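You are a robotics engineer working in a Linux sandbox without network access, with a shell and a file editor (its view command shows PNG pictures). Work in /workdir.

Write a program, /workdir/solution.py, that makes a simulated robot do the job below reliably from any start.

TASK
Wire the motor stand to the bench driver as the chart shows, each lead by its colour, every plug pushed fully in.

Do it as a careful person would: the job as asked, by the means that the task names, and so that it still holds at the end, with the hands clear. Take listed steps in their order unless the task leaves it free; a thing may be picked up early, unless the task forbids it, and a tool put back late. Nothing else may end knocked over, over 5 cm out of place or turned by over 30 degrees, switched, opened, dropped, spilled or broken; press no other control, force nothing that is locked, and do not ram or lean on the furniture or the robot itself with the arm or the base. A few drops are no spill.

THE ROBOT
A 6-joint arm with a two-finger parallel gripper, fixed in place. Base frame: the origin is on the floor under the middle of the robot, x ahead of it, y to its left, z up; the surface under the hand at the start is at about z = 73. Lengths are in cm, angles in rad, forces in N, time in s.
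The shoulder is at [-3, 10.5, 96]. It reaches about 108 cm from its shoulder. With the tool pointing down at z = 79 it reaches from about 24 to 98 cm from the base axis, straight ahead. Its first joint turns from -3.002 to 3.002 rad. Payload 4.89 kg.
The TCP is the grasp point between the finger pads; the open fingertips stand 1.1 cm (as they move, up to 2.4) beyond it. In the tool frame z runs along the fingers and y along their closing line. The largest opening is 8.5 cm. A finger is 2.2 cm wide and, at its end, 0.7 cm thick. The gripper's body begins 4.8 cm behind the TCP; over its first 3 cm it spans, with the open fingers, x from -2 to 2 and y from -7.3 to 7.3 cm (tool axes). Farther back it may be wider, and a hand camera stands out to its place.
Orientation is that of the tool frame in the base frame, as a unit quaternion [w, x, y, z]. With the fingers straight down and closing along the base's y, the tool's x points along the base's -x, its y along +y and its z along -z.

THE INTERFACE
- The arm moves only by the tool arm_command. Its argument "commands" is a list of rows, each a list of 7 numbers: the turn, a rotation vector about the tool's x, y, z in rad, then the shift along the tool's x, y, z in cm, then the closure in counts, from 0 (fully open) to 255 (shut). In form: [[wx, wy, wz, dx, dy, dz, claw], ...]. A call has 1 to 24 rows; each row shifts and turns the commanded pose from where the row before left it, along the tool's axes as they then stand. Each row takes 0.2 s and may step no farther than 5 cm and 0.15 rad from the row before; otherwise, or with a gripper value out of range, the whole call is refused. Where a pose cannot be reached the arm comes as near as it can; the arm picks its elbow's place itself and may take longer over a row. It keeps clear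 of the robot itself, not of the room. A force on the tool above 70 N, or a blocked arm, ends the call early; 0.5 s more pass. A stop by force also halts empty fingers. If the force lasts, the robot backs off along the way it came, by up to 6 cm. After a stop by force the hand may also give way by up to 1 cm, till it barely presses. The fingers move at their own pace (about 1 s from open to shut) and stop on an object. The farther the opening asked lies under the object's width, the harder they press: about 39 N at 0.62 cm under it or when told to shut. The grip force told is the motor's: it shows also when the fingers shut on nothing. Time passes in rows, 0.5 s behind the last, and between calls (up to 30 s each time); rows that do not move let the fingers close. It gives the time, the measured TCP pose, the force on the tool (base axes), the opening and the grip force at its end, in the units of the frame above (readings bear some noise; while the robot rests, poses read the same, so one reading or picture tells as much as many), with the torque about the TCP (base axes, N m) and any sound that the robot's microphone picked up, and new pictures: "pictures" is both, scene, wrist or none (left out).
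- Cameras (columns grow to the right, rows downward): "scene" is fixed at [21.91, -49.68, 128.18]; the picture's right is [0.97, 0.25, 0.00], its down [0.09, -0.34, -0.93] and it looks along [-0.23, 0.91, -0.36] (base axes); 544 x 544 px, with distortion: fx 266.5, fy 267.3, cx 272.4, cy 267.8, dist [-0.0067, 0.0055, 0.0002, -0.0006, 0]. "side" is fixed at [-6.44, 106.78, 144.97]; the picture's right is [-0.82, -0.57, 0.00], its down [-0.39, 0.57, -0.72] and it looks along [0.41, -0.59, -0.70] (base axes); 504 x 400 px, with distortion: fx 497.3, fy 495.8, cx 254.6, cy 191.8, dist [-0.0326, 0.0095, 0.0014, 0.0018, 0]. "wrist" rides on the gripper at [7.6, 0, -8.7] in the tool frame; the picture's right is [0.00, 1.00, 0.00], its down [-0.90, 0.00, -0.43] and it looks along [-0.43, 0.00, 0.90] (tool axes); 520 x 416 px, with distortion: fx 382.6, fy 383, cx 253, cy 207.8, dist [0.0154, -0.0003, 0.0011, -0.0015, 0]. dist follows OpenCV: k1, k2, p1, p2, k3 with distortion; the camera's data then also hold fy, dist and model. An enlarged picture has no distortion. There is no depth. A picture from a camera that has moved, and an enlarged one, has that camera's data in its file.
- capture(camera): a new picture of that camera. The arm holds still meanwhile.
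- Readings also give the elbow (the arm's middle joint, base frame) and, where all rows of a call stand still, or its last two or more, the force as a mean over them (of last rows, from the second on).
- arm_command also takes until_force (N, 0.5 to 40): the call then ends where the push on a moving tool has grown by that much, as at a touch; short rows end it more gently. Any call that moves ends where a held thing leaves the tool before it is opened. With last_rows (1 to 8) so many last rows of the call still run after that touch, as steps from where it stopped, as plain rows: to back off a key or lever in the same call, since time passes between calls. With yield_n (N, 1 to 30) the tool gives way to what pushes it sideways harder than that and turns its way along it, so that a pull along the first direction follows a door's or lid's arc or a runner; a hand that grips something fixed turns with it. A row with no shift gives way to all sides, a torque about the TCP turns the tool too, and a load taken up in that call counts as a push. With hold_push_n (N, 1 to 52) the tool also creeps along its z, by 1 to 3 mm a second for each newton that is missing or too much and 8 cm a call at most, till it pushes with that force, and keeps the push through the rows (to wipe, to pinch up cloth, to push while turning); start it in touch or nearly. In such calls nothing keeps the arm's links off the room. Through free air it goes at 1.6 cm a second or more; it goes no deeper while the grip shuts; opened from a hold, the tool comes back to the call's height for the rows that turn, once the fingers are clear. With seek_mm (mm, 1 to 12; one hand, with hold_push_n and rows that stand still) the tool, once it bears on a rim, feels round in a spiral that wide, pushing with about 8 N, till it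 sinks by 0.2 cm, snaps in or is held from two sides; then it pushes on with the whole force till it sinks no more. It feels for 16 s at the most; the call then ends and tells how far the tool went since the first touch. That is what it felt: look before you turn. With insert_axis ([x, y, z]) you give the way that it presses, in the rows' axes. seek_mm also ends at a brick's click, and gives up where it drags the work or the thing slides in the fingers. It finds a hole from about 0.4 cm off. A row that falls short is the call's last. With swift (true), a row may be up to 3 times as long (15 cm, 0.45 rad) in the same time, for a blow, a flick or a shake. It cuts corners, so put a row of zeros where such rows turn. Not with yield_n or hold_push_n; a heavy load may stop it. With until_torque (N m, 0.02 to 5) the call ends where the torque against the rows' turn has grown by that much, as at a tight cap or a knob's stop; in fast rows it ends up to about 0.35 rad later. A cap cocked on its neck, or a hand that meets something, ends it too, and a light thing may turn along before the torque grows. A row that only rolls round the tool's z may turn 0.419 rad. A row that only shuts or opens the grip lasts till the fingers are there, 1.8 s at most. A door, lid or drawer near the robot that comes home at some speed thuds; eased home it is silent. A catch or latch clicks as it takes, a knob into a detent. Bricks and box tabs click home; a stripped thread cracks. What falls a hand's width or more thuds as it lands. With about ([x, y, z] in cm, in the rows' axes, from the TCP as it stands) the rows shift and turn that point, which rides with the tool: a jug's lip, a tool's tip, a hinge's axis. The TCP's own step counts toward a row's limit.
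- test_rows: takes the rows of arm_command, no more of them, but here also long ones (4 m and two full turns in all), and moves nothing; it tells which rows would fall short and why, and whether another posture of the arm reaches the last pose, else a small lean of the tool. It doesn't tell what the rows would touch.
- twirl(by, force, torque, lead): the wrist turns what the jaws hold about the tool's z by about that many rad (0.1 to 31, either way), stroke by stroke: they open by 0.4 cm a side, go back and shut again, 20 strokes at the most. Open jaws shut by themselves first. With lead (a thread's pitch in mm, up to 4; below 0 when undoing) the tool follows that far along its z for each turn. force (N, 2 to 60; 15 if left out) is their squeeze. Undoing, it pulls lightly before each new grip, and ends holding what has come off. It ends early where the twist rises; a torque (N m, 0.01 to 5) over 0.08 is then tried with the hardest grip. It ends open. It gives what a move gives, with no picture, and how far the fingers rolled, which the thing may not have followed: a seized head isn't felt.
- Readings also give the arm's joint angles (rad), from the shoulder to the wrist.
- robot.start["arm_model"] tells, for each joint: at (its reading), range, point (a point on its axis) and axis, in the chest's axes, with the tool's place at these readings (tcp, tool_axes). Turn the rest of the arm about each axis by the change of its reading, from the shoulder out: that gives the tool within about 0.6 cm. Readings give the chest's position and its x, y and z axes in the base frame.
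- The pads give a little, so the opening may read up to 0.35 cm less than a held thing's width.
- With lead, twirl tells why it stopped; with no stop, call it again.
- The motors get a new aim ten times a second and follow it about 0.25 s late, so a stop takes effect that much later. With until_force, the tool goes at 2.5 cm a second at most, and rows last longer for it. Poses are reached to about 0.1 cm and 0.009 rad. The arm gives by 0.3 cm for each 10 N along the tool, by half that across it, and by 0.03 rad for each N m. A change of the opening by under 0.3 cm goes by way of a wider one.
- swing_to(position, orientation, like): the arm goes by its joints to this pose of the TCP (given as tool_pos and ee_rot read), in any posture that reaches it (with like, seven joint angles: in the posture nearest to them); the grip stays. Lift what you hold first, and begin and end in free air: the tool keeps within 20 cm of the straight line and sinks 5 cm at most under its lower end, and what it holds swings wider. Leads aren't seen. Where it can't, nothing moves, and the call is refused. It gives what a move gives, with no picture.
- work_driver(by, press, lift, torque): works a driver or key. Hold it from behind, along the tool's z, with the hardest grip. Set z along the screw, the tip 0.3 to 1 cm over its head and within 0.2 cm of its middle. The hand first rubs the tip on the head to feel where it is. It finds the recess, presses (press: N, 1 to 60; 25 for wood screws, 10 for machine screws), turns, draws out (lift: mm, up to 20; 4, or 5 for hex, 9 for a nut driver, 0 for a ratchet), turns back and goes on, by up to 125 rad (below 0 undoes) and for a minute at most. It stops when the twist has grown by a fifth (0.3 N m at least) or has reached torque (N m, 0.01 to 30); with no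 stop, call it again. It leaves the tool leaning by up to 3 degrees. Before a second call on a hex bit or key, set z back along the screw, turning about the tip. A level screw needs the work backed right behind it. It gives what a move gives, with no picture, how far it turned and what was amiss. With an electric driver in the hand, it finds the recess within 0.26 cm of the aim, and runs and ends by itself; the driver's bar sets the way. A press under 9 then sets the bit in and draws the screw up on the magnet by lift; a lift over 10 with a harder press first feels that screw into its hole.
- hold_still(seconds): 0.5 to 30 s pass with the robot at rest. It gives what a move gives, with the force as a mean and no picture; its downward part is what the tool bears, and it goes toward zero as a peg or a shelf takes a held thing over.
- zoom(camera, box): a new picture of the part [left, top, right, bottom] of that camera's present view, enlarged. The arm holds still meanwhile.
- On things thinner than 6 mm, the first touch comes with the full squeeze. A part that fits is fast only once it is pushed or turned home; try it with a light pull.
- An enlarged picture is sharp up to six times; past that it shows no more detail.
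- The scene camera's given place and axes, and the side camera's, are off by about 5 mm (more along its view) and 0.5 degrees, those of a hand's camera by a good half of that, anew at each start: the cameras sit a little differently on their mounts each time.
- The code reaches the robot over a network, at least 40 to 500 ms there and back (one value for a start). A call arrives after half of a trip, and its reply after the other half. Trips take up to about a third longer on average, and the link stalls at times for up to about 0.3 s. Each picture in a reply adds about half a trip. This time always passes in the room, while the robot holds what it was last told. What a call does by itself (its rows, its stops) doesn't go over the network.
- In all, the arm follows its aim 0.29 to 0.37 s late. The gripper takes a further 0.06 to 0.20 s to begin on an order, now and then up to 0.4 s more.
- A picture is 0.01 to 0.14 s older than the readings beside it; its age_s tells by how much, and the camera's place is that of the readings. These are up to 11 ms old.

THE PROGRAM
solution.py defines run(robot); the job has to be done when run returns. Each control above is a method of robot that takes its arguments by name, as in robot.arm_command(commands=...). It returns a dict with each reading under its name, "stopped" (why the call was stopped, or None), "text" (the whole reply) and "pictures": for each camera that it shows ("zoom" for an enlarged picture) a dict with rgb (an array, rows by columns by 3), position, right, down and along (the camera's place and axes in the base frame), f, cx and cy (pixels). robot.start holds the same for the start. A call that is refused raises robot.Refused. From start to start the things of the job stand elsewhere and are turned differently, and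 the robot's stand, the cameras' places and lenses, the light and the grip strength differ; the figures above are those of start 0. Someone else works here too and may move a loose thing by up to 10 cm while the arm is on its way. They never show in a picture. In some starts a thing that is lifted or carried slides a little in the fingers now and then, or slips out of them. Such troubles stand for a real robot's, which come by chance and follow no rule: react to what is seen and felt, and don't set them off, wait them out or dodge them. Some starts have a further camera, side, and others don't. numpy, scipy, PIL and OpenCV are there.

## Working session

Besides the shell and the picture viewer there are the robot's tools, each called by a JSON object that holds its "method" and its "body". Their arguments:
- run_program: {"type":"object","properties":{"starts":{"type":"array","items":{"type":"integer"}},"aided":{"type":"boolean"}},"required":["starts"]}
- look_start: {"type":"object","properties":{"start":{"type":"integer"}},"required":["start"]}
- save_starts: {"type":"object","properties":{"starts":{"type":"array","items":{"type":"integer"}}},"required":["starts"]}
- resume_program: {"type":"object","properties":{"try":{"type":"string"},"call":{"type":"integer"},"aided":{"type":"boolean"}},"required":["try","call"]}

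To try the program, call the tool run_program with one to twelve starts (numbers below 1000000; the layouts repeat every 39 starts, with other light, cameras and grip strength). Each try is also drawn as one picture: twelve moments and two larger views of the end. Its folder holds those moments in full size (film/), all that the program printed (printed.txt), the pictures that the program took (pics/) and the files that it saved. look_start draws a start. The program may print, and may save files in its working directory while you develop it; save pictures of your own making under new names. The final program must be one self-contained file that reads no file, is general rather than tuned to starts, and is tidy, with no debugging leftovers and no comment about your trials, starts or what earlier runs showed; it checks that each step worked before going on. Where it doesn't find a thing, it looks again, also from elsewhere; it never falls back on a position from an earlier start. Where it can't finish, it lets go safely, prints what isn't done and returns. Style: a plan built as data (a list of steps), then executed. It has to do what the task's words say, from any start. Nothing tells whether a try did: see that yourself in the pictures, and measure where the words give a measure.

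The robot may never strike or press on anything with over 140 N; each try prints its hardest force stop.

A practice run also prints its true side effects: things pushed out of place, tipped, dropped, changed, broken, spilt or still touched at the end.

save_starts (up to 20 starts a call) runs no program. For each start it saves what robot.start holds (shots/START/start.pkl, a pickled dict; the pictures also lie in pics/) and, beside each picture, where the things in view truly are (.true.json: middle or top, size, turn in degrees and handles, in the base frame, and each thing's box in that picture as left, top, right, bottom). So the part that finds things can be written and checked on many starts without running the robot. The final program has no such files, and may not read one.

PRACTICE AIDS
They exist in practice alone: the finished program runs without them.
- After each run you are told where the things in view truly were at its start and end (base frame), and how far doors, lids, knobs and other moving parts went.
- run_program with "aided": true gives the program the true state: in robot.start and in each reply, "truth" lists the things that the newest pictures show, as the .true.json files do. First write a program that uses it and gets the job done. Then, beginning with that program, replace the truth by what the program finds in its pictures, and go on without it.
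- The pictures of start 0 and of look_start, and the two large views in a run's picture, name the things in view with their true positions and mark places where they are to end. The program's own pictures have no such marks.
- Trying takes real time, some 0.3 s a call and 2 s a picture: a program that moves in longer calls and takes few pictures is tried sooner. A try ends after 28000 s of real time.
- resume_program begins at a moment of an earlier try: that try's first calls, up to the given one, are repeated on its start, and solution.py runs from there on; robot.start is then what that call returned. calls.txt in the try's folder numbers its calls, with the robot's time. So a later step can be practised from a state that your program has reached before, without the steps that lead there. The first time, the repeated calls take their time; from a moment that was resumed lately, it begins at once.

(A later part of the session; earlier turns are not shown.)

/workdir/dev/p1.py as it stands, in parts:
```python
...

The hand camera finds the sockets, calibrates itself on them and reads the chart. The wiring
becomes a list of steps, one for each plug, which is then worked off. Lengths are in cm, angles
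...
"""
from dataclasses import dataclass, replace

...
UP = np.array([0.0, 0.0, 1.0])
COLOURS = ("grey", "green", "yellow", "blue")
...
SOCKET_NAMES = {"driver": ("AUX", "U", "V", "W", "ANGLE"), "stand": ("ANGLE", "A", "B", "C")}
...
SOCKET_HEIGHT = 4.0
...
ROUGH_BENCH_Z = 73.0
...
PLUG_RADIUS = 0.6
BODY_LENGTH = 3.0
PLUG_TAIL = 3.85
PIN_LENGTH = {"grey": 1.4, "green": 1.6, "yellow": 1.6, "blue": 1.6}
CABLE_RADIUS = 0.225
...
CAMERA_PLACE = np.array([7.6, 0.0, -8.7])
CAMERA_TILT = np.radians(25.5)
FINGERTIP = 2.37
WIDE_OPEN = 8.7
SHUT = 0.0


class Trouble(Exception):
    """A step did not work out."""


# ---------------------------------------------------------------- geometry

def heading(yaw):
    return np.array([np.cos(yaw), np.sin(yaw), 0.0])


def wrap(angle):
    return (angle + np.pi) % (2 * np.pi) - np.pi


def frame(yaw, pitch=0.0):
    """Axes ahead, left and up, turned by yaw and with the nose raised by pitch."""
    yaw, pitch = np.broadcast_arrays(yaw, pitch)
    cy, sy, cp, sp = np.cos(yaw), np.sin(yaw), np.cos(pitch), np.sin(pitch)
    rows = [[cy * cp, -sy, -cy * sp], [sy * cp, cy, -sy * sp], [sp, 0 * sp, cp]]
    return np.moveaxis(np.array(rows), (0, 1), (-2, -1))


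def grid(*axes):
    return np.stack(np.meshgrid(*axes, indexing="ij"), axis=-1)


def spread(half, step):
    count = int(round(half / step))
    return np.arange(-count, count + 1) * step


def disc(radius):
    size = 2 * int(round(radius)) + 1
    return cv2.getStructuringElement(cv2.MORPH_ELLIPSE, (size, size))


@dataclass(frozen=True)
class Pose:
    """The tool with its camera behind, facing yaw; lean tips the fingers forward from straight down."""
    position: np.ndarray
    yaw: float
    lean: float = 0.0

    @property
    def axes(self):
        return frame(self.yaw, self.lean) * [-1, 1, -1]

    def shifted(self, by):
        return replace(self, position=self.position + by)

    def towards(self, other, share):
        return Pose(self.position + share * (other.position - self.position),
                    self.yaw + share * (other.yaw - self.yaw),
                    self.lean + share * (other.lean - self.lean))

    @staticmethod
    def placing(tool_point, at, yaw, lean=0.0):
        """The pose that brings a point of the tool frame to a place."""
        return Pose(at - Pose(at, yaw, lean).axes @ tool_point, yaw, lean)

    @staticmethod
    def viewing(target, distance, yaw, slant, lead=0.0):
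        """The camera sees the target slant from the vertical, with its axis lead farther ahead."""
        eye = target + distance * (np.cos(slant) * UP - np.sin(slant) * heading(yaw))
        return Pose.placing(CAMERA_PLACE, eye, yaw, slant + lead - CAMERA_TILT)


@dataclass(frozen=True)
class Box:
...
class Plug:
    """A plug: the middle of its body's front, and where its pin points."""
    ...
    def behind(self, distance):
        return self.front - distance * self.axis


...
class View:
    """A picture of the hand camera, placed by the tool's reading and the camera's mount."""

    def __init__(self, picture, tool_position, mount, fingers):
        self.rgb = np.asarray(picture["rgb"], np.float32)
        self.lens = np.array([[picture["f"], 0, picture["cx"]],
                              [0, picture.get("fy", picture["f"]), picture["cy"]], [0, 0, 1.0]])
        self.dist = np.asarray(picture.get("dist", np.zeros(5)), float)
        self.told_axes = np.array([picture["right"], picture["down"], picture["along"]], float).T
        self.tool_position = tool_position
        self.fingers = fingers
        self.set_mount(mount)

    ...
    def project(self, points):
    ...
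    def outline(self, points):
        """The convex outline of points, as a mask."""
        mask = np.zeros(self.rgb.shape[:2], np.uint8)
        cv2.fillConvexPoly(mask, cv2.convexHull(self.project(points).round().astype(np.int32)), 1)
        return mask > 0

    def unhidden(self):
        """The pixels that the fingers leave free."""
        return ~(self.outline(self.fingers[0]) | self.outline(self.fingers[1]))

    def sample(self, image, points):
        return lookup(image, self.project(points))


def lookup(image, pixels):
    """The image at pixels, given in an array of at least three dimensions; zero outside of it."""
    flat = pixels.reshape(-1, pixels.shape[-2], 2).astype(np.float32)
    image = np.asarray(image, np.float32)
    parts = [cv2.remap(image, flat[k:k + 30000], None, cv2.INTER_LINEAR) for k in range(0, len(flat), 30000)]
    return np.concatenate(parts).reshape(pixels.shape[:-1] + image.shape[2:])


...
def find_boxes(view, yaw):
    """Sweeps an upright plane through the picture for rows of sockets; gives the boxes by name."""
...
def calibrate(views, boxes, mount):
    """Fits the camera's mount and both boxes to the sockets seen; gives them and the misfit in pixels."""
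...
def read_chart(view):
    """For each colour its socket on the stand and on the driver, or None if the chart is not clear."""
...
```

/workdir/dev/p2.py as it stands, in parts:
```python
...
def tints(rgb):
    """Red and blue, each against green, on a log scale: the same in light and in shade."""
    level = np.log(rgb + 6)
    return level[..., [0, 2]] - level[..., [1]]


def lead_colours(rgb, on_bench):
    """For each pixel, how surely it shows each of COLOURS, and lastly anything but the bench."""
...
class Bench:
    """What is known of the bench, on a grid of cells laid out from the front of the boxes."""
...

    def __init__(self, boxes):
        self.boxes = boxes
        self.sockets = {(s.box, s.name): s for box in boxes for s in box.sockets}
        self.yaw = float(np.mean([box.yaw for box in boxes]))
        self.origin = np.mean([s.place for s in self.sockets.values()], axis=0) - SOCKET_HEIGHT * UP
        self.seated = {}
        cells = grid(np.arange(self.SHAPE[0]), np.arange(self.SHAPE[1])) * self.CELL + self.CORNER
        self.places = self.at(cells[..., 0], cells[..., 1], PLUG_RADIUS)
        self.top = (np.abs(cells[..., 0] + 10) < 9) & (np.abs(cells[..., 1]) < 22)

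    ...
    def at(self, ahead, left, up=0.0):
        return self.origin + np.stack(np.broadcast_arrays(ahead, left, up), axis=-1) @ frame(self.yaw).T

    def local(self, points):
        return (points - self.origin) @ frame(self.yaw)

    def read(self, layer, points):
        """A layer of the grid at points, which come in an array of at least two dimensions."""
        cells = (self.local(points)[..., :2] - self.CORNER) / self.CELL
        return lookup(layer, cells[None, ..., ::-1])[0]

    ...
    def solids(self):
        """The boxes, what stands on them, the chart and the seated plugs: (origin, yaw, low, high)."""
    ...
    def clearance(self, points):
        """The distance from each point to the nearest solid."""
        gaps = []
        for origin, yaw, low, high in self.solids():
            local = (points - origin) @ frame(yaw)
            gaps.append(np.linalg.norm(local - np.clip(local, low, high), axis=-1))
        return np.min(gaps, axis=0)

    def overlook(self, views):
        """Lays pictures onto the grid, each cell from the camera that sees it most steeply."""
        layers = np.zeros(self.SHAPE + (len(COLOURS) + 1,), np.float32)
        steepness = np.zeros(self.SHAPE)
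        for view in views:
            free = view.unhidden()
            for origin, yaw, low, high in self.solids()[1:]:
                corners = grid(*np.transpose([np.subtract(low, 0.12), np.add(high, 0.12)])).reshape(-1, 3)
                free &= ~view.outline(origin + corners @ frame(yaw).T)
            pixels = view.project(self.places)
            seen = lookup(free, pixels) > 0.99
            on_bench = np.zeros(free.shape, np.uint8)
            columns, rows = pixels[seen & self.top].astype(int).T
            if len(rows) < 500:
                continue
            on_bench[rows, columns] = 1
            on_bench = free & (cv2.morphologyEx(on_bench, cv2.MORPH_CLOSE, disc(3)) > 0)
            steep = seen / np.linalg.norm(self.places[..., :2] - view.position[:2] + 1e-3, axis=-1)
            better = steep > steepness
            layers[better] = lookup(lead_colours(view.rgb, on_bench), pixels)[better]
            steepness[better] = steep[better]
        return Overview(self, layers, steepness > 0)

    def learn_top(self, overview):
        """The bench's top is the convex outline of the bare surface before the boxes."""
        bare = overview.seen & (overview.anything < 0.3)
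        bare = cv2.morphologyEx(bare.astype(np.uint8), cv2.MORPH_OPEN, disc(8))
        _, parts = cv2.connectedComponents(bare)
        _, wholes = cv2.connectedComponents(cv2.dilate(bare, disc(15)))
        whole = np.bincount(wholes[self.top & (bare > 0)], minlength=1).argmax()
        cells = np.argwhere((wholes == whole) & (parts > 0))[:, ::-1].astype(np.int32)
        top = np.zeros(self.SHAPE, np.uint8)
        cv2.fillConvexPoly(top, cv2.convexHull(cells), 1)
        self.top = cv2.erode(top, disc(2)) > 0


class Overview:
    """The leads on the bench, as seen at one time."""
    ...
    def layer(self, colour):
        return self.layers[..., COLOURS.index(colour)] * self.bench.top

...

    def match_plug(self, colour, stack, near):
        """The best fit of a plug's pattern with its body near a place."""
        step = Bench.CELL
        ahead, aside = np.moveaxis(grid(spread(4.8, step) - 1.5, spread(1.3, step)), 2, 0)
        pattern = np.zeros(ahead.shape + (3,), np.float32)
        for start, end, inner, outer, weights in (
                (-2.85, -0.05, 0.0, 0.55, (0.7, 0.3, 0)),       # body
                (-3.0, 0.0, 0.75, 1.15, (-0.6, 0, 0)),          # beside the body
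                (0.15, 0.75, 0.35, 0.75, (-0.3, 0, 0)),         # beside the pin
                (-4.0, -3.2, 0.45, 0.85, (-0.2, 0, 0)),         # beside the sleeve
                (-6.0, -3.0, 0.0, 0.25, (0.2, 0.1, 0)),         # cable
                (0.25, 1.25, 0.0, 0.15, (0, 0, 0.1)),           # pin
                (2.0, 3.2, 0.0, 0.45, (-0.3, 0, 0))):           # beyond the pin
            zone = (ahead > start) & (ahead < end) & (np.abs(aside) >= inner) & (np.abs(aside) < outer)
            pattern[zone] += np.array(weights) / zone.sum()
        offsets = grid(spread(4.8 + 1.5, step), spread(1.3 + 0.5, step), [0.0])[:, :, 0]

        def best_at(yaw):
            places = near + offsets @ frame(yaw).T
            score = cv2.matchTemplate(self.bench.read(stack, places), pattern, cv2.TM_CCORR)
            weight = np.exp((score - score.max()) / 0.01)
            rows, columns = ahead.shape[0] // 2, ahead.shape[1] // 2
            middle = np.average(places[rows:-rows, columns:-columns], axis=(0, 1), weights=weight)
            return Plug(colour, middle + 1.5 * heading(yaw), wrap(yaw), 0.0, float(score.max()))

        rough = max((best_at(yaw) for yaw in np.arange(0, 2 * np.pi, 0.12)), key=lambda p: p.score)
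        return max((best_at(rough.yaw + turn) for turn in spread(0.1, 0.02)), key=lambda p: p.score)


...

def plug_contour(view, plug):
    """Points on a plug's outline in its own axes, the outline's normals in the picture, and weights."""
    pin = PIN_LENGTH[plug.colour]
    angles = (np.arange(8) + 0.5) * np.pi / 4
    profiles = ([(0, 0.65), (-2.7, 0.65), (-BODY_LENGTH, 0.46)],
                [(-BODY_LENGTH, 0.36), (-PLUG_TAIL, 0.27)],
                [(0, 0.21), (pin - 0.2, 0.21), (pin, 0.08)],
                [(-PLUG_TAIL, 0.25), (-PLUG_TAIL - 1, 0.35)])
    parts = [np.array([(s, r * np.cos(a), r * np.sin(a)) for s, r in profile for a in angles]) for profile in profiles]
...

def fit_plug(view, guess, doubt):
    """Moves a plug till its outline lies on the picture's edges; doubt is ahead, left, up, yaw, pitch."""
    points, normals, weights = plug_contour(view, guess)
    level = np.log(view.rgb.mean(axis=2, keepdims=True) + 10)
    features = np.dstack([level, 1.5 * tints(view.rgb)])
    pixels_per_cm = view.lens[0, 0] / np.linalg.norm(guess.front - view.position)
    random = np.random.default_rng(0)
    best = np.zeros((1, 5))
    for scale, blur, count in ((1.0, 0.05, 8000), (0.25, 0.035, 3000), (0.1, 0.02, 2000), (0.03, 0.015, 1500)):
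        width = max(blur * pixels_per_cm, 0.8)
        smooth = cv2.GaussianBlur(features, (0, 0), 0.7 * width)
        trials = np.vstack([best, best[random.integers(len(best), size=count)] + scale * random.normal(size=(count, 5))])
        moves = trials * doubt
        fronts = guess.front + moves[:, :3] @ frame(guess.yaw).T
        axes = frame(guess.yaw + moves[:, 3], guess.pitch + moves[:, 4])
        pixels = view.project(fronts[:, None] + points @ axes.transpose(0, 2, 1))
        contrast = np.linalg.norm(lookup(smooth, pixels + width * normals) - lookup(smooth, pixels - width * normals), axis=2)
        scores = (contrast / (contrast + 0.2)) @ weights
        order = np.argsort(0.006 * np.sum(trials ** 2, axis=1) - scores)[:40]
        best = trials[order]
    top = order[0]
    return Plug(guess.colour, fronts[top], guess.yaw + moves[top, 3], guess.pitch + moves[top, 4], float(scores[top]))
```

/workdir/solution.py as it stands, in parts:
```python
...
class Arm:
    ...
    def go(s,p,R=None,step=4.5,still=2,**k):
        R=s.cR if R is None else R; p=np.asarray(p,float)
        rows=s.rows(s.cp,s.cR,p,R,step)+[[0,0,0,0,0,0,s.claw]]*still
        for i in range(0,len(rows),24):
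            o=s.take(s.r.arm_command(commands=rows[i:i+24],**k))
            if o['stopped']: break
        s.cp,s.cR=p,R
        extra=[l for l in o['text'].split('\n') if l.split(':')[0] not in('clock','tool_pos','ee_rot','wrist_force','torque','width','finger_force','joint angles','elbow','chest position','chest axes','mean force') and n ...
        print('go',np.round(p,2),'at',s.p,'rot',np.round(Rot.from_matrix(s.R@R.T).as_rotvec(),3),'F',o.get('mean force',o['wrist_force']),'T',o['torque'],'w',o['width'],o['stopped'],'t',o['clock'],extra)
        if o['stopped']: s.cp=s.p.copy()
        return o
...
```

```bash
cd /workdir/dev; python3 - <<'EOF'
s=open('p1.py').read()
a=s.index('@dataclass(frozen=True)\nclass Pose:'); b=s.index('@dataclass(frozen=True)\nclass Box:')
s=s[:a]+'''@dataclass(frozen=True)
class Pose:
    """The tool with its camera behind, facing yaw; lean tips the fingers forward, roll to the left."""
    position: np.ndarray
    yaw: float
    lean: float = 0.0
    roll: float = 0.0

    @property
    def axes(self):
        cos, sin = np.cos(self.roll), np.sin(self.roll)
        return frame(self.yaw, self.lean) @ [[-1, 0, 0], [0, cos, sin], [0, sin, -cos]]

    def shifted(self, by):
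        return replace(self, position=self.position + by)

    def towards(self, other, share):
        return Pose(*(a + share * (b - a) for a, b in zip(astuple(self), astuple(other))))

    @staticmethod
    def placing(tool_point, at, *angles):
        """The pose that brings a point of the tool frame to a place."""
        return Pose(at - Pose(at, *angles).axes @ tool_point, *angles)

    @staticmethod
    def viewing(target, distance, yaw, slant, lead=0.0):
        """The camera sees the target slant from the vertical, with its axis lead farther ahead."""
        eye = target + distance * (np.cos(slant) * UP - np.sin(slant) * heading(yaw))
        return Pose.placing(CAMERA_PLACE, eye, yaw, slant + lead - CAMERA_TILT)


'''+s[b:]
s=s.replace('from dataclasses import dataclass, replace','from dataclasses import astuple, dataclass, replace')
s=s.replace('''WIDE_OPEN = 8.7
SHUT = 0.0
''','''WIDE_OPEN = 8.7
ASTRIDE = 2.1
SHUT = 0.0
# From the fingertips up, with the fingers nearly shut: the tool's z, and the half sizes in x and y.
HAND_OUTLINE = ((2.37, 1.1, 1.8), (1.6, 1.1, 2.4), (-1.5, 1.4, 2.6), (-2.5, 1.45, 4.4), (-4.0, 1.95, 5.2),
                (-7.3, 1.95, 6.7), (-10.3, 3.8, 4.0), (-22.0, 4.2, 4.2))
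HAND_FITTINGS = (((6.3, -1.6, -12.0), (10.0, 1.6, -8.3)), ((-5.4, -1.8, -12.0), (-3.0, 1.8, -8.4)))

# The arm.
WRIST_LENGTH = 24.2
WRIST_ASIDE = 13.4
WRIST_AHEAD = 10.0
ARM_REACH = 80.5
BODY_RADIUS = 33.0
WRIST_TURN = 2.9
''')
s=s.replace('''def disc(radius):''','''def corners(low, high):
    return grid(*np.transpose([low, high])).reshape(-1, 3)


def disc(radius):''')
open('p1.py','w').write(s)

s=open('p2.py').read()
a=s.index('    def overlook(self, views):'); b=s.index('    def learn_top')
s=s[:a]+'''    def colours(self, view):
        """The lead colours in a picture, and the pixels where nothing stands before the bench."""
        free = view.unhidden()
        for origin, yaw, low, high in self.solids()[1:]:
            free &= ~view.outline(origin + corners(np.subtract(low, 0.12), np.add(high, 0.12)) @ frame(yaw).T)
        pixels = view.project(self.places[::2, ::2][self.top[::2, ::2]])
        inside = np.all((pixels > 0) & (pixels < free.shape[::-1]), axis=1)
        on_bench = np.zeros(free.shape, np.uint8)
        if inside.sum() > 2:
            cv2.fillConvexPoly(on_bench, cv2.convexHull(pixels[inside].astype(np.int32)), 1)
        on_bench = free & (on_bench > 0)
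        if on_bench.sum() < 1000:
            return np.zeros(free.shape + (len(COLOURS) + 1,), np.float32), on_bench
        return lead_colours(view.rgb, on_bench), free

    def overlook(self, views):
        """Lays pictures onto the grid, each cell from the camera that sees it most steeply."""
        layers = np.zeros(self.SHAPE + (len(COLOURS) + 1,), np.float32)
        steepness = np.zeros(self.SHAPE)
        for view in views:
            colours, free = self.colours(view)
            pixels = view.project(self.places)
            offset = np.linalg.norm(self.places[..., :2] - view.position[:2], axis=-1)
            steep = (lookup(free, pixels) > 0.99) / (offset + 1)
            better = steep > steepness
            layers[better] = lookup(colours, pixels)[better]
            steepness[better] = steep[better]
        return Overview(self, layers, steepness > 0)

'''+s[b:]
s=s.replace("self.top = cv2.erode(top, disc(2)) > 0","self.top = cv2.erode(top, disc(4)) > 0")
a=s.index('def plug_contour(')
s=s[:a]+'''def plug_contour(view, plug, with_pin):
    """Points on a plug's outline in its own axes, the outline's normals in the picture, and weights."""
    pin = PIN_LENGTH[plug.colour]
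    angles = (np.arange(8) + 0.5) * np.pi / 4
    profiles = ([(0, 0.65), (-2.7, 0.65), (-BODY_LENGTH, 0.46)],
                [(-BODY_LENGTH, 0.36), (-PLUG_TAIL, 0.27)],
                [(0, 0.21), (pin - 0.2, 0.21), (pin, 0.08)] if with_pin else [(-0.2, 0.1), (-0.1, 0.1)],
                [(-PLUG_TAIL, 0.25), (-PLUG_TAIL - 1, 0.35)])
    parts = [np.array([(s, r * np.cos(a), r * np.sin(a)) for s, r in profile for a in angles]) for profile in profiles]

    def pixels(points):
        return view.project(plug.front + points @ frame(plug.yaw, plug.pitch).T).astype(np.float32)

    hulls = [cv2.convexHull(pixels(part), returnPoints=False)[:, 0] for part in parts]
    outlines = [pixels(part[hull]) for part, hull in zip(parts, hulls)]
    points, normals, weights = [], [], []
    for k in range(3):
        rim = parts[k][hulls[k]]
        for a, b in zip(rim, np.roll(rim, -1, axis=0)):
            edge = pixels(b) - pixels(a)
            lengthwise = abs(a[0] - b[0]) > 0.5
            count = int(np.ceil(np.linalg.norm(b - a) / (0.2 if lengthwise else 0.08)))
            for point in a + np.outer((np.arange(count) + 0.5) / count, b - a):
                pixel = tuple(map(float, pixels(point)))
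                if all(cv2.pointPolygonTest(outlines[j], pixel, False) < 0 for j in range(4) if j != k):
                    points.append(point)
                    normals.append(np.array([edge[1], -edge[0]]) / max(np.linalg.norm(edge), 1e-6))
                    weights.append(2.0 if k == 2 and not lengthwise else 1.0)
    return np.array(points), np.array(normals), np.array(weights) / np.sum(weights)


def outline_match(view, contour, fronts, axes, blur):
    """For many poses of a plug, how much of its outline lies on edges of the picture."""
    points, normals, weights = contour
    width = max(blur * view.lens[0, 0] / np.linalg.norm(fronts[0] - view.position), 0.8)
    level = np.log(view.rgb.mean(axis=2, keepdims=True) + 10)
    features = cv2.GaussianBlur(np.dstack([level, 1.5 * tints(view.rgb)]), (0, 0), 0.7 * width)
    pixels = view.project(fronts[:, None] + points @ axes.transpose(0, 2, 1))
    change = lookup(features, pixels + width * normals) - lookup(features, pixels - width * normals)
    contrast = np.linalg.norm(change, axis=2)
    return (contrast / (contrast + 0.2)) @ weights


def fit_plug(views, guess, doubt, with_pin=True):
    """Moves a plug till its outline lies on the pictures' edges; doubt is ahead, left, up, yaw, pitch."""
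    random = np.random.default_rng(0)
    plug, best = guess, np.zeros((1, 5))
    for scale, blur, count in ((1.0, 0.1, 8000), (0.25, 0.05, 3000), (0.1, 0.025, 2000), (0.03, 0.015, 1500)):
        trials = np.vstack([best, best[random.integers(len(best), size=count)] + scale * random.normal(size=(count, 5))])
        moves = trials * doubt
        fronts = guess.front + moves[:, :3] @ frame(guess.yaw).T
        yaws, pitches = guess.yaw + moves[:, 3], guess.pitch + moves[:, 4]
        scores = np.mean([outline_match(view, plug_contour(view, plug, with_pin), fronts, frame(yaws, pitches), blur)
                          for view in views], axis=0)
        order = np.argsort(0.004 * np.sum(trials ** 2, axis=1) - scores)[:40]
        best, top = trials[order], order[0]
        plug = Plug(guess.colour, fronts[top], yaws[top], pitches[top], float(scores[top]))
    return plug
'''
s=s.replace('''    def match_plug(self''','''    def crowding(self, plug):
        """Whether a cable lies beside a plug, and whether it is covered or hemmed in by something thick."""
        def zone(layer, ahead, aside):
            offsets = grid(np.arange(*ahead, 0.1), np.concatenate([np.arange(*aside, 0.1), -np.arange(*aside, 0.1)]), [0.0])
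            return self.bench.read(layer, plug.front + offsets[:, :, 0] @ frame(plug.yaw).T)

        others = np.max([self.layer(colour) for colour in COLOURS if colour != plug.colour], axis=0)
        things = (self.anything * self.bench.top > 0.5).astype(np.uint8)
        thick = cv2.morphologyEx(things, cv2.MORPH_OPEN, disc(4))
        covered = zone(others * (1 - self.layer(plug.colour)), (-3.0, -0.6), (0.05, 0.4)).mean() > 0.07
        hemmed = zone(thick, (-3.1, -0.7), (1.0, 1.9)).mean() > 0.06
        return zone(things, (-3.2, -0.6), (0.85, 1.9)).mean() > 0.02, covered or hemmed

    def match_plug(self''')
open('p2.py','w').write(s)
EOF
cat > p3.py <<'EOF'


# ---------------------------------------------------------------- the hand

def hand_points(opening):
    """Points on the surface of the hand, in the tool frame."""
    levels, half_x, half_y = np.transpose(HAND_OUTLINE[::-1])
    along = np.linspace(-1, 1, 9)
    ring = np.array([(side, t) for side in (-1, 1) for t in along] + [(t, side) for side in (-1, 1) for t in along[2:-2:2]])
    points = [grid(*np.linspace(low, high, 3).T).reshape(-1, 3) for low, high in HAND_FITTINGS]
    for z in np.linspace(levels[0], levels[-1], 36):
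        width = np.interp(z, levels, half_y)
        if z > -8:
            width = min(width + max(opening - ASTRIDE, -0.9 * (z > -2)) / 2, 7.4)
        points.append(np.column_stack([ring * [np.interp(z, levels, half_x), width], np.full(len(ring), z)]))
    return np.vstack(points)


class Hand:
    """The gripper with its camera, moved by poses in the base frame."""

    def __init__(self, robot):
        self.robot = robot
        self.opening = WIDE_OPEN
        self.note(robot.start)
        self.waist = np.add(robot.start["chest position"], robot.start["arm_model"]["point"][0])
        self.picture = robot.start["pictures"]["wrist"]
        told = np.transpose([self.picture[axis] for axis in ("right", "down", "along")])
        self.camera_axes = self.axes.T @ told
        self.mount = np.append((self.picture["position"] - self.position) @ told, np.zeros(3))

    def note(self, reply):
        self.position = np.array(reply["tool_pos"])
        self.axes = Rotation.from_quat(np.roll(reply["ee_rot"], -1)).as_matrix()
        self.width = reply["width"]
        self.force = np.array(reply.get("mean force", reply["wrist_force"]))
        self.joints = reply["joint angles"]
        return reply

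    @property
    def pose(self):
        ahead = -self.axes[:, 0]
        winding = self.joints[0] - self.joints[-1]
        yaw = winding + wrap(np.arctan2(ahead[1], ahead[0]) - winding)
        return Pose(self.position, yaw, np.arcsin(ahead[2]), np.arctan2(self.axes[2, 1], -self.axes[2, 2]))

    # ---- what the arm can do

    def wrist(self, pose):
        return pose.position - WRIST_LENGTH * pose.axes[:, 2]

    def stretch(self, pose):
        x, y, z = self.wrist(pose) - self.waist
        return np.hypot(np.sqrt(max(x * x + y * y - WRIST_ASIDE ** 2, 0)) - WRIST_AHEAD, z)

    def unwound(self, pose):
        """The same pose, with the yaw at which the wrist comes to it."""
        x, y, _ = self.wrist(pose) - self.waist
        swing = np.arctan2(y, x) - np.arcsin(min(WRIST_ASIDE / np.hypot(x, y), 1))
        return replace(pose, yaw=swing + wrap(pose.yaw - swing)), abs(wrap(pose.yaw - swing))

    def reaches(self, pose):
        return (self.stretch(pose) < ARM_REACH and np.linalg.norm(self.wrist(pose)[:2]) > BODY_RADIUS
                and self.unwound(pose)[1] < WRIST_TURN)

    def drawn_in(self, pose):
        """The pose, drawn level toward the robot as far as the arm's reach needs."""
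        inward = (self.waist - self.wrist(pose)) * [1, 1, 0]
        poses = (pose.shifted(share * inward) for share in np.arange(0, 0.5, 0.003))
        return next((near for near in poses if self.stretch(near) < ARM_REACH), pose)

    # ---- moving

    def command(self, rows, **options):
        claw = float(np.clip((WIDE_OPEN - self.opening) / 0.0346, 0, 255)) if self.opening > SHUT else 255.0
        commands = [[float(value) for value in row] + [claw] for row in rows]
        return self.note(self.robot.arm_command(commands=commands, **options))

    def travel(self, *goals, step=4.0, **options):
        """Moves along straight lines through poses; tells whether it came through without a stop."""
        start, position, axes = self.pose, self.position, self.axes
        rows = []
        for goal in goals:
            turn = np.abs(np.subtract(astuple(goal)[1:], astuple(start)[1:])).sum()
            count = int(max(np.linalg.norm(goal.position - start.position) / step, turn / 0.14)) + 1
            for k in range(1, count + 1):
                pose = start.towards(goal, k / count)
                rows.append(np.append(Rotation.from_matrix(axes.T @ pose.axes).as_rotvec(), (pose.position - position) @ axes))
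                position, axes = pose.position, pose.axes
            start = goal
        rows += [np.zeros(6)] * 2
        return not any(self.command(rows[k:k + 24], **options)["stopped"] for k in range(0, len(rows), 24))

    def settle(self, goal, tolerance=0.05):
        """Takes out the last error of a move."""
        for _ in range(3):
            if np.linalg.norm(goal.position - self.position) > tolerance:
                self.travel(goal, step=0.5)
        if np.linalg.norm(goal.position - self.position) > 0.4:
            raise Trouble("the hand does not come to its place")

    def nudge(self, by):
        """Shifts the commanded pose, whatever the load on the hand."""
        return self.command([np.append(np.zeros(3), by @ self.axes), np.zeros(6), np.zeros(6)])

    def grip(self, opening):
        self.opening = opening
        self.command([np.zeros(6)])

    # ---- looking

    def view(self, picture):
        tip = np.interp(self.width, [2.5, 6.0, 8.5], [FINGERTIP, 2.0, 1.15]) + 0.1
        side = np.array([(-0.1, tip), (0.9, tip), (1.5, tip - 0.8), (3.3, -4.0), (-0.1, -4.0)]) + [self.width / 2, 0]
        finger = np.array([(x, y, z) for x in (-1.25, 1.25) for y, z in side])
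        fingers = [self.position + finger * [1, sign, 1] @ self.axes.T for sign in (-1, 1)]
        return View(picture, self.position, self.mount, fingers)

    def look(self, at=None):
        """A new picture, enlarged to hold the given points."""
        if at is None:
            return self.view(self.robot.capture(camera="wrist")["pictures"]["wrist"])
        right, down, along = (self.axes @ self.camera_axes).T
        whole = self.view({**self.picture, "right": right, "down": down, "along": along})
        size = np.array(whole.rgb.shape[1::-1])
        pixels = np.clip(whole.project(at), 0, size)
        half = size / 2 * np.clip(np.max(np.ptp(pixels, axis=0) / size), 0.2, 1)
        middle = np.clip((pixels.min(axis=0) + pixels.max(axis=0)) / 2, half, size - half)
        box = np.clip(np.round([middle - half, middle + half]), 0, size).ravel().astype(int).tolist()
        return self.view(self.robot.zoom(camera="wrist", box=box)["pictures"]["zoom"])


# ---------------------------------------------------------------- the job

# Where the camera looks for the boxes from: x, y and yaw.
LOOKOUTS = ((18, 56, 0.0), (18, 40, 0.0), (22, 70, 0.0), (10, 52, 0.0), (24, 50, 0.5), (24, 60, -0.5), (34, 20, 0.0))
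LOOKOUT_HEIGHT = 33.0
# The views of the sockets that calibrate the camera: distance, yaw, slant and lead.
CALIBRATION_VIEWS = ((27, 0.0, 1.2, 0.05), (27, 0.6, 0.9, 0.1), (27, -0.5, 0.9, 0.1), (25, 0.0, 0.6, -0.15))
# The parts of the bench that one picture takes in: the camera's place to the left, and from where to where.
SURVEY_STATIONS = ((6.0, -8.0, 33.0), (-22.0, -46.0, -5.0))
SURVEY_HEIGHT = 50.0
# The ways to hold the tool at a grasp, the best first: lean and roll.
TILTS = ((0, 0), (0.12, 0), (0.24, 0), (0, 0.14), (0, -0.14), (0.2, 0.14), (0.2, -0.14), (0.38, 0))
GRIP_BEHIND = 1.95
HOVER = 10.0
CARRY = 5.0
TOUCH = 3.0
SNAG = 6.0
PUSH = 18.0
SEATED_GAP = 0.15


def around(plug, margin):
    """The corners of the space round a plug."""
    space = corners((-PLUG_TAIL - margin, -0.6 - margin, 0), (PIN_LENGTH[plug.colour] + margin, 0.6 + margin, 0))
    return plug.front + space @ frame(plug.yaw, plug.pitch).T


class Job:
    """The robot at the bench, and what it has found out and done so far."""

    def __init__(self, robot):
        self.hand = Hand(robot)
        self.bench = None
        self.wiring = {}
        self.failures = []
        self.taken_at = None

    # ---- getting about

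    def room(self, pose, opening=None):
        """The gap between the hand at a pose and the nearest solid."""
        points = hand_points(self.hand.opening if opening is None else opening)
        return self.bench.clearance(pose.position + points @ pose.axes.T).min()

    def route(self, goal):
        """The lowest way to a pose that keeps the hand off the solids."""
        start, goal = self.hand.pose, self.hand.unwound(goal)[0]
        needed = min(1.5, 0.8 * self.room(start), 0.8 * self.room(goal))
        heights = start.position[2], goal.position[2]
        for level in np.arange(min(heights), max(heights) + 32, 3.0):
            first, second = (pose.shifted(max(level - pose.position[2], 0) * UP) for pose in (start, goal))
            if all(self.room(first.towards(second, share)) >= needed for share in np.linspace(0, 1, 25)):
                return first, self.hand.drawn_in(second), goal
        raise Trouble("there is no free way for the hand")

    def go(self, goal):
        if not self.hand.travel(*self.route(goal)) and np.linalg.norm(goal.position - self.hand.position) > 3:
            raise Trouble("the hand was stopped on its way")

    def look_from(self, pose, at=None):
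        self.go(self.hand.drawn_in(pose))
        return self.hand.look(at)

    # ---- finding out what is to be done

    def find_sockets(self, attempt):
        hand, found = self.hand, {}
        hand.travel(hand.pose.shifted(max(ROUGH_BENCH_Z + 39 - hand.position[2], 0) * UP))
        for x, y, yaw in LOOKOUTS[attempt:] + LOOKOUTS[:attempt]:
            pose = Pose.placing(CAMERA_PLACE, np.array([x, y, ROUGH_BENCH_Z + LOOKOUT_HEIGHT]), yaw, 0.38)
            hand.travel(pose.shifted(max(hand.position[2] - pose.position[2], 0) * UP), pose)
            views = [hand.look()]
            found.update(find_boxes(views[0], yaw))
            if len(found) == len(SOCKET_NAMES):
                break
        else:
            raise Trouble("the boxes were not found")
        self.bench = bench = Bench(list(found.values()))
        for distance, yaw, slant, lead in CALIBRATION_VIEWS:
            views.append(self.look_from(Pose.viewing(bench.at(0, 0, SOCKET_HEIGHT), distance, bench.yaw + yaw, slant, lead)))
        mount, boxes, _ = calibrate(views, bench.boxes, hand.mount)
        mount, boxes, misfit = calibrate(views, boxes, mount)
        if misfit > 0.5:
            raise Trouble("the views of the sockets do not agree")
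        hand.mount, self.bench = mount, Bench(boxes)

    def read_wiring(self, attempt):
        bench = self.bench
        aside, back, up = ((0, 0, 0), (-3, 4, 2), (-6, -3, -2), (2, 0, 5), (-3, 8, -4))[attempt % 5]
        eye = bench.at(-21 - back, aside - 2, LOOKOUT_HEIGHT + up)
        chart = read_chart(self.look_from(Pose.placing(CAMERA_PLACE, eye, bench.yaw, 0.87)))
        if chart is None:
            raise Trouble("the chart cannot be read")
        self.wiring = {bench.sockets[label]: colour for colour in COLOURS for label in chart[colour]}

    def survey(self, shift=0.0):
        """Pictures of the whole bench from above."""
        bench, views = self.bench, []
        here = bench.local(self.hand.position)[1]
        for left, start, end in sorted(SURVEY_STATIONS, key=lambda station: abs(station[0] - here)):
            pose = Pose.viewing(bench.at(-12, left + shift), SURVEY_HEIGHT, bench.yaw, 0.06, 0.15)
            views.append(self.look_from(pose, bench.at(*corners((-28, start + min(shift, 0), 0), (6, end + max(shift, 0), 0)).T)))
        return views

    def map_bench(self, attempt):
        self.hand.grip(ASTRIDE)
        self.bench.learn_top(self.bench.overlook(self.survey()))

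    # ---- taking hold

    def grasp_at(self, point, yaw, lift=0.0):
        """The best pose with the fingertips astride a point, lift above the bench, or None."""
        for lean, roll in TILTS:
            rise = 1.1 * np.sin(abs(lean)) + 1.75 * np.sin(abs(roll))
            reach = FINGERTIP - (point[2] - self.bench.z - lift - rise) / (np.cos(lean) * np.cos(roll))
            pose = self.hand.unwound(Pose.placing([0, 0, reach], point, yaw, lean, roll))[0]
            if self.hand.reaches(pose) and self.room(pose, ASTRIDE) > 0.35:
                return pose
        return None

    def plug_grasp(self, plug, beside):
        """The fingertips go down to the plug's underside, or stay above a cable that lies beside it."""
        point = plug.behind(GRIP_BEHIND)
        point[2] = max(point[2], self.bench.z + PLUG_RADIUS)
        return self.grasp_at(point, plug.yaw, max(point[2] - self.bench.z - 0.9, 2 * CABLE_RADIUS * beside))

    def examine(self, plug):
        """Looks at a plug from two sides close by; gives its pose, and whether a cable lies beside it."""
        hover = self.plug_grasp(plug, False).shifted(HOVER * UP)
        aside = max((hover.shifted(sign * 5 * heading(plug.yaw + np.pi / 2)) for sign in (-1, 1)),
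                    key=lambda pose: min(self.room(pose), 4) - 0.01 * abs(self.hand.stretch(pose) - 55))
        while min(self.room(hover), self.room(aside)) < 1:
            hover, aside = hover.shifted(UP), aside.shifted(UP)
        views = [self.look_from(pose, around(plug, 3.0)) for pose in (aside, hover)]
        overview = self.bench.overlook(views[1:])
        near = [p for p in overview.plugs(plug.colour) if np.linalg.norm(p.behind(1.5) - plug.behind(1.5)) < 2.5]
        if not near:
            raise Trouble(f"the {plug.colour} plug is not where it was")
        beside, blocked = overview.crowding(near[0])
        plug = fit_plug(views, replace(near[0], front=near[0].behind(0.2) + 0.1 * UP), (0.3, 0.15, 0.3, 0.06, 0.1))
        if blocked or plug.score < 0.3:
            raise Trouble(f"the {plug.colour} plug is not free")
        return plug, beside

    def lower(self, pose):
        """Brings the fingertips down to a pose, or to a touch just above it."""
        hand = self.hand
        above = pose.shifted(1.6 * UP)
        hand.travel(above.shifted(2 * UP), above, step=2.0)
        hand.settle(above)
        if not hand.travel(pose.shifted(-0.12 * UP), step=0.15, until_force=TOUCH):
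            hand.nudge(0.06 * UP)
        return hand.position[2] - pose.position[2]

    def seize(self, pose, widths):
        """Grips what lies under a pose, and checks that it is as thick as it should be."""
        hand = self.hand
        if self.lower(pose) > 0.65:
            raise Trouble("the fingers land on something")
        hand.grip(SHUT)
        if not widths[0] < hand.width < widths[1]:
            raise Trouble(f"the fingers shut to {hand.width:.2f} cm")
        self.taken_at = pose

    def carry(self, goal):
        """Moves the held lead to a pose, and stops if it catches."""
        if not self.hand.travel(*self.route(goal), step=2.0, until_force=SNAG) or self.hand.width < 0.15:
            raise Trouble("the lead caught or slipped")

    def let_go(self):
        """Opens the fingers, and lifts them clear."""
        hand = self.hand
        if hand.opening == SHUT:
            hand.grip(ASTRIDE)
        self.taken_at = None
        hand.travel(hand.drawn_in(hand.pose.shifted(max(self.bench.z + 12 - hand.position[2], 0) * UP)), step=1.5)

    def put_down(self, pose):
        self.carry(pose.shifted(CARRY * UP))
        self.hand.travel(pose.shifted(0.1 * UP), step=0.5, until_force=TOUCH)
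        self.let_go()

    # ---- plugging in

    def held(self, guess):
        """The plug between the fingers, as the hand camera sees it."""
        hand = self.hand
        plug = fit_plug([hand.look(around(guess, 1.0))], guess, (0.35, 0.05, 0.15, 0.02, 0.08))
        if plug.score < 0.3 or not 1.0 < hand.width < 1.4:
            raise Trouble(f"the {plug.colour} plug is not in the fingers")
        return plug

    def seat_pose(self, front, pitch, socket):
        """The pose at which a held plug is home; front is its place in the tool frame."""
        for lean in (-pitch, 0.05 - pitch, 0.1 - pitch):
            for roll in (0, 0.06, 0.12, 0.18):
                pose = Pose.placing(front, socket.place, socket.yaw, lean, roll)
                if self.hand.reaches(pose) and self.room(pose, SHUT) > 0.1:
                    return pose
        raise Trouble("the plug sits badly in the fingers")

    def press_in(self, socket, seek):
        """Feels for the hole and pushes till the plug goes no farther; then takes the push off."""
        hand, inward = self.hand, heading(socket.yaw)
        options = {"hold_push_n": PUSH, "seek_mm": seek, "insert_axis": (inward @ hand.axes).tolist()}
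        hand.command([np.zeros(6)] * 3, **options)
        for _ in range(8):
            if -hand.force @ inward < PUSH:
                hand.nudge(0.15 * inward)
        hand.nudge(0.022 * min(hand.force @ inward, 0) * inward)

    def insert(self, plug, socket):
        """Carries the plug that was just gripped to its socket, and pushes it home."""
        hand, inward, pin = self.hand, heading(socket.yaw), PIN_LENGTH[plug.colour]
        front = (plug.front - hand.position) @ hand.axes * [1, 0, 1]
        pitch = -hand.pose.lean
        if not hand.travel(hand.drawn_in(hand.pose.shifted(CARRY * UP)), step=1.0, until_force=SNAG):
            raise Trouble("the lead caught or slipped")
        gate = self.seat_pose(front, pitch, socket).shifted(3.0 * UP - (pin + 2.0) * inward)
        self.carry(gate.shifted(-4 * inward))
        for attempt in range(3):
            self.carry(gate)
            pose = hand.pose
            plug = self.held(Plug(plug.colour, hand.position + hand.axes @ front, pose.yaw, pitch + pose.lean))
            front, pitch = (plug.front - hand.position) @ hand.axes, plug.pitch - pose.lean
            home = self.seat_pose(front, pitch, socket)
            ready = home.shifted(-(pin + 0.35) * inward)
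            if hand.travel(ready.shifted(-0.6 * inward), ready, step=1.0, until_force=SNAG):
                hand.settle(ready)
                self.press_in(socket, 3 + 2 * attempt)
                if (home.position - hand.position) @ inward < pin - 0.6:
                    self.bench.seated[socket] = plug.colour
                    return self.let_go()
            hand.travel(hand.pose.shifted(-2.0 * inward), step=0.5)
        raise Trouble(f"the {plug.colour} plug does not go into {socket}")

    def gap(self, socket):
        """How far a plug stands out from its socket, or None if it is not there."""
        guess = Plug(self.wiring[socket], socket.place - 0.2 * heading(socket.yaw), socket.yaw)
        view = self.look_from(Pose.viewing(guess.behind(1), 22, socket.yaw, 0.1, 0.25), around(guess, 2.5))
        plug = fit_plug([view], guess, (0.4, 0.05, 0.02, 0.02, 0.02), with_pin=False)
        body = plug.front + grid(np.linspace(-2.5, -0.5, 11), spread(0.3, 0.1), [0.3])[:, :, 0] @ frame(plug.yaw).T
        share = view.sample(self.bench.colours(view)[0][..., COLOURS.index(plug.colour)], body).mean()
        return (socket.place - plug.front) @ heading(socket.yaw) if share > 0.4 and plug.score > 0.25 else None

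    def make_fast(self, socket):
        """Checks that a plug is fully in, and pushes it home if it is not."""
        for _ in range(3):
            gap = self.gap(socket)
            if gap is None:
                del self.bench.seated[socket]
                raise Trouble(f"{socket} is empty")
            if gap < SEATED_GAP:
                return
            colour = self.bench.seated.pop(socket)
            pose = self.seat_pose([-GRIP_BEHIND, 0, 1.8], 0.0, socket).shifted(-gap * heading(socket.yaw))
            self.bench.seated[socket] = colour
            self.go(self.hand.drawn_in(pose.shifted(CARRY * UP)))
            self.lower(pose)
            self.hand.grip(SHUT)
            self.press_in(socket, 1)
            self.let_go()
        raise Trouble(f"the plug in {socket} is not fully in")

    # ---- choosing what comes next

    def open_sockets(self, colour):
        sockets = [s for s, wanted in self.wiring.items() if wanted == colour and s not in self.bench.seated]
        return sorted(sockets, key=lambda socket: self.bench.local(socket.place)[1])

    def failures_near(self, plug):
        return sum(np.linalg.norm(plug.front - place) < 3 for place in self.failures)

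    def options(self, overview):
        """The loose plugs that can be gripped, each with its cost and socket, and those that cannot."""
        bench, free, stuck = self.bench, [], []
        for colour in COLOURS:
            sockets = self.open_sockets(colour)
            plugs = overview.plugs(colour)[:len(sockets)] if sockets else []
            for plug in plugs:
                beside, blocked = overview.crowding(plug)
                grasp = self.plug_grasp(plug, beside)
                if blocked or grasp is None or self.failures_near(plug) > 1:
                    stuck.append((colour, plug))
                    continue
                left = bench.local(plug.front)[1]
                middle = np.average(bench.local(bench.places)[..., 1], weights=overview.layer(colour) + 1e-9)
                cost = (0.1 * abs(left) + 4 * beside + 20 * max(0.8 - plug.score, 0) + 3 * self.failures_near(plug)
                        + 5 * abs(grasp.roll))
                free.append((cost, plug, sockets[-1 if left > middle else 0]))
            if len(plugs) < len(sockets):
                stuck.append((colour, None))
        return sorted(free, key=lambda option: option[0]), stuck

    def connect(self, attempt):
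        """Puts the loose plug that is easiest to take into its socket."""
        overview = self.bench.overlook(self.survey((0, 0, -8, 5)[attempt % 4]))
        free, stuck = self.options(overview)
        if not free:
            raise Trouble("no plug can be gripped")
        _, plug, socket = free[0]
        try:
            plug, beside = self.examine(plug)
            grasp = self.plug_grasp(plug, beside)
            if grasp is None:
                raise Trouble(f"the {plug.colour} plug is out of reach")
            self.seize(grasp, (1.05, 1.36))
            self.insert(plug, socket)
        except Trouble:
            self.failures.append(plug.front)
            raise
        self.make_fast(socket)

    def inspect(self, attempt):
        for socket in sorted(self.bench.seated, key=lambda s: s.place[1]):
            self.make_fast(socket)

    def withdraw(self, attempt):
        self.go(self.hand.drawn_in(Pose(self.bench.at(-18, -10, 30), self.bench.yaw)))

    def recover(self):
        """Puts down what the hand holds, and lifts the hand clear."""
        if self.bench is None:
            return
        if self.taken_at is not None and self.hand.width > 0.15:
            try:
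                self.put_down(self.taken_at)
            except Trouble:
                self.hand.travel(self.hand.pose.shifted((self.bench.z + FINGERTIP - self.hand.position[2]) * UP), step=0.5, until_force=TOUCH)
        self.let_go()


# ---------------------------------------------------------------- the plan

@dataclass(frozen=True)
class Step:
    title: str
    action: object
    tries: int


def run(robot):
    job = Job(robot)
    plan = [Step("find the sockets", job.find_sockets, 3), Step("read the chart", job.read_wiring, 5),
            Step("map the bench", job.map_bench, 2)] + [Step(f"plug {k + 1}", job.connect, 4) for k in range(8)] + [
        Step("inspect", job.inspect, 1), Step("withdraw", job.withdraw, 2)]
    for step in plan:
        for attempt in range(step.tries):
            try:
                step.action(attempt)
                break
            except Trouble as trouble:
                print(f"{step.title}: {trouble}")
                job.recover()
        else:
            print("not done:", step.title)
            return
EOF
cat > dbg.py <<'EOF'


# ================= debugging (not part of the final program)
import pickle as _pk, time as _tm
np.set_printoptions(precision=2, suppress=True, linewidth=170)
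_S = dict(n=0, truth=[], clock=0, t0=_tm.time(), job=None)
_logf = open('log.txt', 'w')
def _log(*a):
    print(f"[{_S['clock']:.0f}|{_tm.time()-_S['t0']:.0f}]", *a, file=_logf); _logf.flush()
def _save(name, I):
    _S['n'] += 1; cv2.imwrite(f"d{_S['n']:03d}_{name}.jpg", I); return _S['n']
def _wrap(cls, name):
    def deco(f):
        old = getattr(cls, name) if cls else globals()[name]
        g = lambda *a, **k: f(old, *a, **k)
        setattr(cls, name, g) if cls else globals().__setitem__(name, g)
    return deco
@_wrap(Hand, 'note')
def _(old, s, r):
    _S['clock'] = r['clock']; old(s, r)
    ex = [l for l in r['text'].split('\n') if l.startswith('heard')]
    if r['stopped'] or ex: _log('   stop', s.position, 'F', s.force, 'w', s.width, (r['stopped'] or '')[:110], ex)
    return r
class _Rob:
    def __init__(s, r): s.r = r; s.start = r.start; s.Refused = r.Refused
    def __getattr__(s, n):
        def f(**k):
            o = getattr(s.r, n)(**k)
            if n in ('zoom', 'capture') and 'truth' in o: _S['truth'] = o['truth']
            return o
        return f
def _err(p):
    T = [t for t in _S['truth'] if t['name'] == p.colour + ' plug']
    if not T: return ''
    t = min(T, key=lambda t: np.linalg.norm(t['centre'] - p.behind(0.7)))
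    return 'truth-est', (t['centre'] - p.behind(0.7)) @ frame(p.yaw), 'tilt', t.get('tilt')
def _drawfit(v, plug, pin=True):
    I = v.rgb[..., ::-1].astype(np.uint8).copy()
    pts = plug_contour(v, plug, pin)[0]
    for p in v.project(plug.front + pts @ frame(plug.yaw, plug.pitch).T): cv2.circle(I, tuple(p.round().astype(int).tolist()), 1, (0, 0, 255), -1)
    return I
@_wrap(None, 'fit_plug')
def _(old, views, guess, doubt, with_pin=True):
    p = old(views, guess, doubt, with_pin)
    n = _save('fit', np.hstack([_drawfit(v, p, with_pin) for v in views]))
    _log(f'  fit#{n}', p.colour, 'moved', (p.front - guess.front) @ frame(guess.yaw), 'z %.2f yaw %.2f pitch %.2f score %.2f' % (p.front[2] - _S['job'].bench.z, p.yaw, p.pitch, p.score), *_err(p))
    return p
def _draw(ov, plugs=()):
    pal = np.array([[255, 255, 255], [0, 200, 0], [0, 220, 255], [255, 80, 0]], np.float32)
    I = np.where(ov.seen[..., None], np.where(ov.bench.top[..., None], 60, 30), 0) + ov.anything[..., None] * np.array([0, 0, 90])
    L = ov.layers[..., :4] * ov.bench.top[..., None]; I = I * (1 - L.max(2, keepdims=True)) + L @ pal
    I = np.clip(I, 0, 255).astype(np.uint8).copy()
    c = lambda p: tuple(((ov.bench.local(p)[:2] - Bench.CORNER) / 0.1)[::-1].round().astype(int).tolist())
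    for p, txt, col in plugs:
        cv2.arrowedLine(I, c(p.behind(3)), c(p.behind(-1.6)), (255, 0, 255), 1, tipLength=0.3)
        cv2.putText(I, txt, tuple(np.add(c(p.front), (-30, -14)).tolist()), 0, 0.5, col, 1)
    return I[60:440, 70:920]
@_wrap(Job, 'survey')
def _(old, s, *a):
    _S['views'] = old(s, *a); return _S['views']
@_wrap(Job, 'options')
def _(old, s, ov):
    free, stuck = old(s, ov)
    I = _draw(ov, [(p, f'{p.score:.2f} c{c:.1f}', (255, 255, 0)) for c, p, _ in free] + [(p, f'{p.score:.2f} X', (0, 0, 255)) for _, p in stuck if p])
    V = np.hstack([v.rgb[..., ::-1].astype(np.uint8) for v in sorted(_S['views'], key=lambda v: v.position[1])])
    V = cv2.resize(V, (I.shape[1], V.shape[0] * I.shape[1] // V.shape[1]), interpolation=cv2.INTER_AREA)
    n = _save('map', np.vstack([V, I]))
    _log(f'map#{n}', 'free', [(p.colour, round(c, 1), str(k)) for c, p, k in free[:3]], len(free), 'stuck', [(c, p and s.bench.local(p.front)[:2].round().tolist()) for c, p in stuck])
    return free, stuck
@_wrap(None, 'calibrate')
def _(old, *a):
    r = old(*a); _log('cal', r[0][:3], r[0][3:] * 100, [b.middle for b in r[1]], round(r[2], 3)); return r
@_wrap(Job, 'lower')
def _(old, s, pose):
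    r = old(s, pose); _log('  lowered', s.hand.position - pose.position, 'z %.2f lean %.2f roll %.2f yaw %.2f' % (s.hand.position[2], pose.lean, pose.roll, pose.yaw)); return r
@_wrap(Job, 'seize')
def _(old, s, *a):
    old(s, *a); _log('  width', s.hand.width)
@_wrap(Job, 'press_in')
def _(old, s, *a):
    p = s.hand.position; old(s, *a); _log('  pressed', s.hand.position - p, 'F', s.hand.force)
@_wrap(Job, 'gap')
def _(old, s, k):
    g = old(s, k); _log('  gap', str(k), g and round(g, 2)); return g
@_wrap(Trouble, '__init__')
def _(old, s, *a):
    old(s, *a); _log('TROUBLE', *a)
@_wrap(Job, '__init__')
def _(old, s, r):
    _S['job'] = s; old(s, _Rob(r))
EOF
cat > mk.sh <<'EOF'
#!/bin/bash
cd /workdir/dev
if [ "$1" = final ]; then cat p1.py p2.py p3.py > ../solution.py; else cat p1.py p2.py p3.py dbg.py $1 > ../solution.py; fi
cd /workdir/tmp && python3 -c "
import sys; sys.dont_write_bytecode=True; sys.path.insert(0,'..'); import solution" && wc -l ../solution.py
EOF
chmod +x mk.sh; ./mk.sh
```

```text
1214 ../solution.py
```

{"method": "run_program", "body": {"starts": [0], "aided": true}}

```text
start 0: the program ran to its end; ended at 697 s after 330 calls; force stops 0; side effects: none; picture: runs/012_start0/film.png
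truly, at the start (base frame, cm): green lead middle [30.3, 62.0, 73.5]; green plug middle [28.8, 81.4, 73.6], turned -167.0 degrees; green plug middle [33.9, 43.1, 73.6], turned 25.0 degrees; grey lead middle [38.6, 53.2, 73.3]; grey plug middle [36.6, 72.8, 73.6], turned -22.0 degrees; grey plug middle [40.6, 33.6, 73.6], turned -112.0 degrees; yellow lead middle [29.1, 54.3, 73.3]; yellow plug middle [30.0, 73.6, 73.8], turned -167.0 degrees; yellow plug middle [30.1, 35.3, 73.6], turned 19.0 degrees; blue lead middle [25.1, 51.6, 73.3]; blue plug middle [25.0, 71.4, 73.6], turned -31.0 degrees; blue plug middle [25.3, 31.8, 73.6], turned -97.0 degrees; dead battery middle [37.1, 14.0, 74.4], turned -82.0 degrees; wiring chart middle [63.6, 55.4, 86.3], turned -90.0 degrees
truly, at the end (base frame, cm): green lead middle [33.4, 56.2, 75.2]; green plug middle [43.9, 63.5, 77.0], turned 90.0 degrees; green plug middle [43.9, 49.3, 77.0], turned 90.0 degrees; grey lead middle [38.0, 55.8, 74.4]; grey plug middle [35.3, 71.2, 73.6], turned -154.0 degrees; grey plug middle [43.8, 52.8, 77.0], turned -131.0 degrees; yellow lead middle [35.1, 57.8, 76.1]; yellow plug middle [43.9, 70.5, 77.0], turned 89.0 degrees; yellow plug middle [43.9, 45.8, 77.0], turned 91.0 degrees; blue lead middle [35.2, 54.9, 75.6]; blue plug middle [43.9, 67.0, 77.0], turned 106.0 degrees; blue plug middle [43.9, 42.3, 77.0], turned 95.0 degrees; wiring chart middle [63.6, 55.4, 86.3], turned -90.0 degrees; dead battery middle [37.1, 14.0, 74.4], turned -82.0 degrees
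truly, parts that move: brown spares box right back ear turns from 90 (shut) to 0 (open) degrees: 0 at the start, 0 to 0 on the way, 0 at the end; brown spares box right side turns from 90 (shut) to 0 (open) degrees: 0 at the start, 0 to 0 on the way, 0 at the end; brown spares box right lid wing turns from 90 (shut) to 0 (open) degrees: 0 at the start, 0 to 0 on the way, 0 at the end
plug 8: no plug can be gripped
plug 8: the grey plug is not free
plug 8: no plug can be gripped
plug 8: the grey plug is not free
not done: plug 8
```

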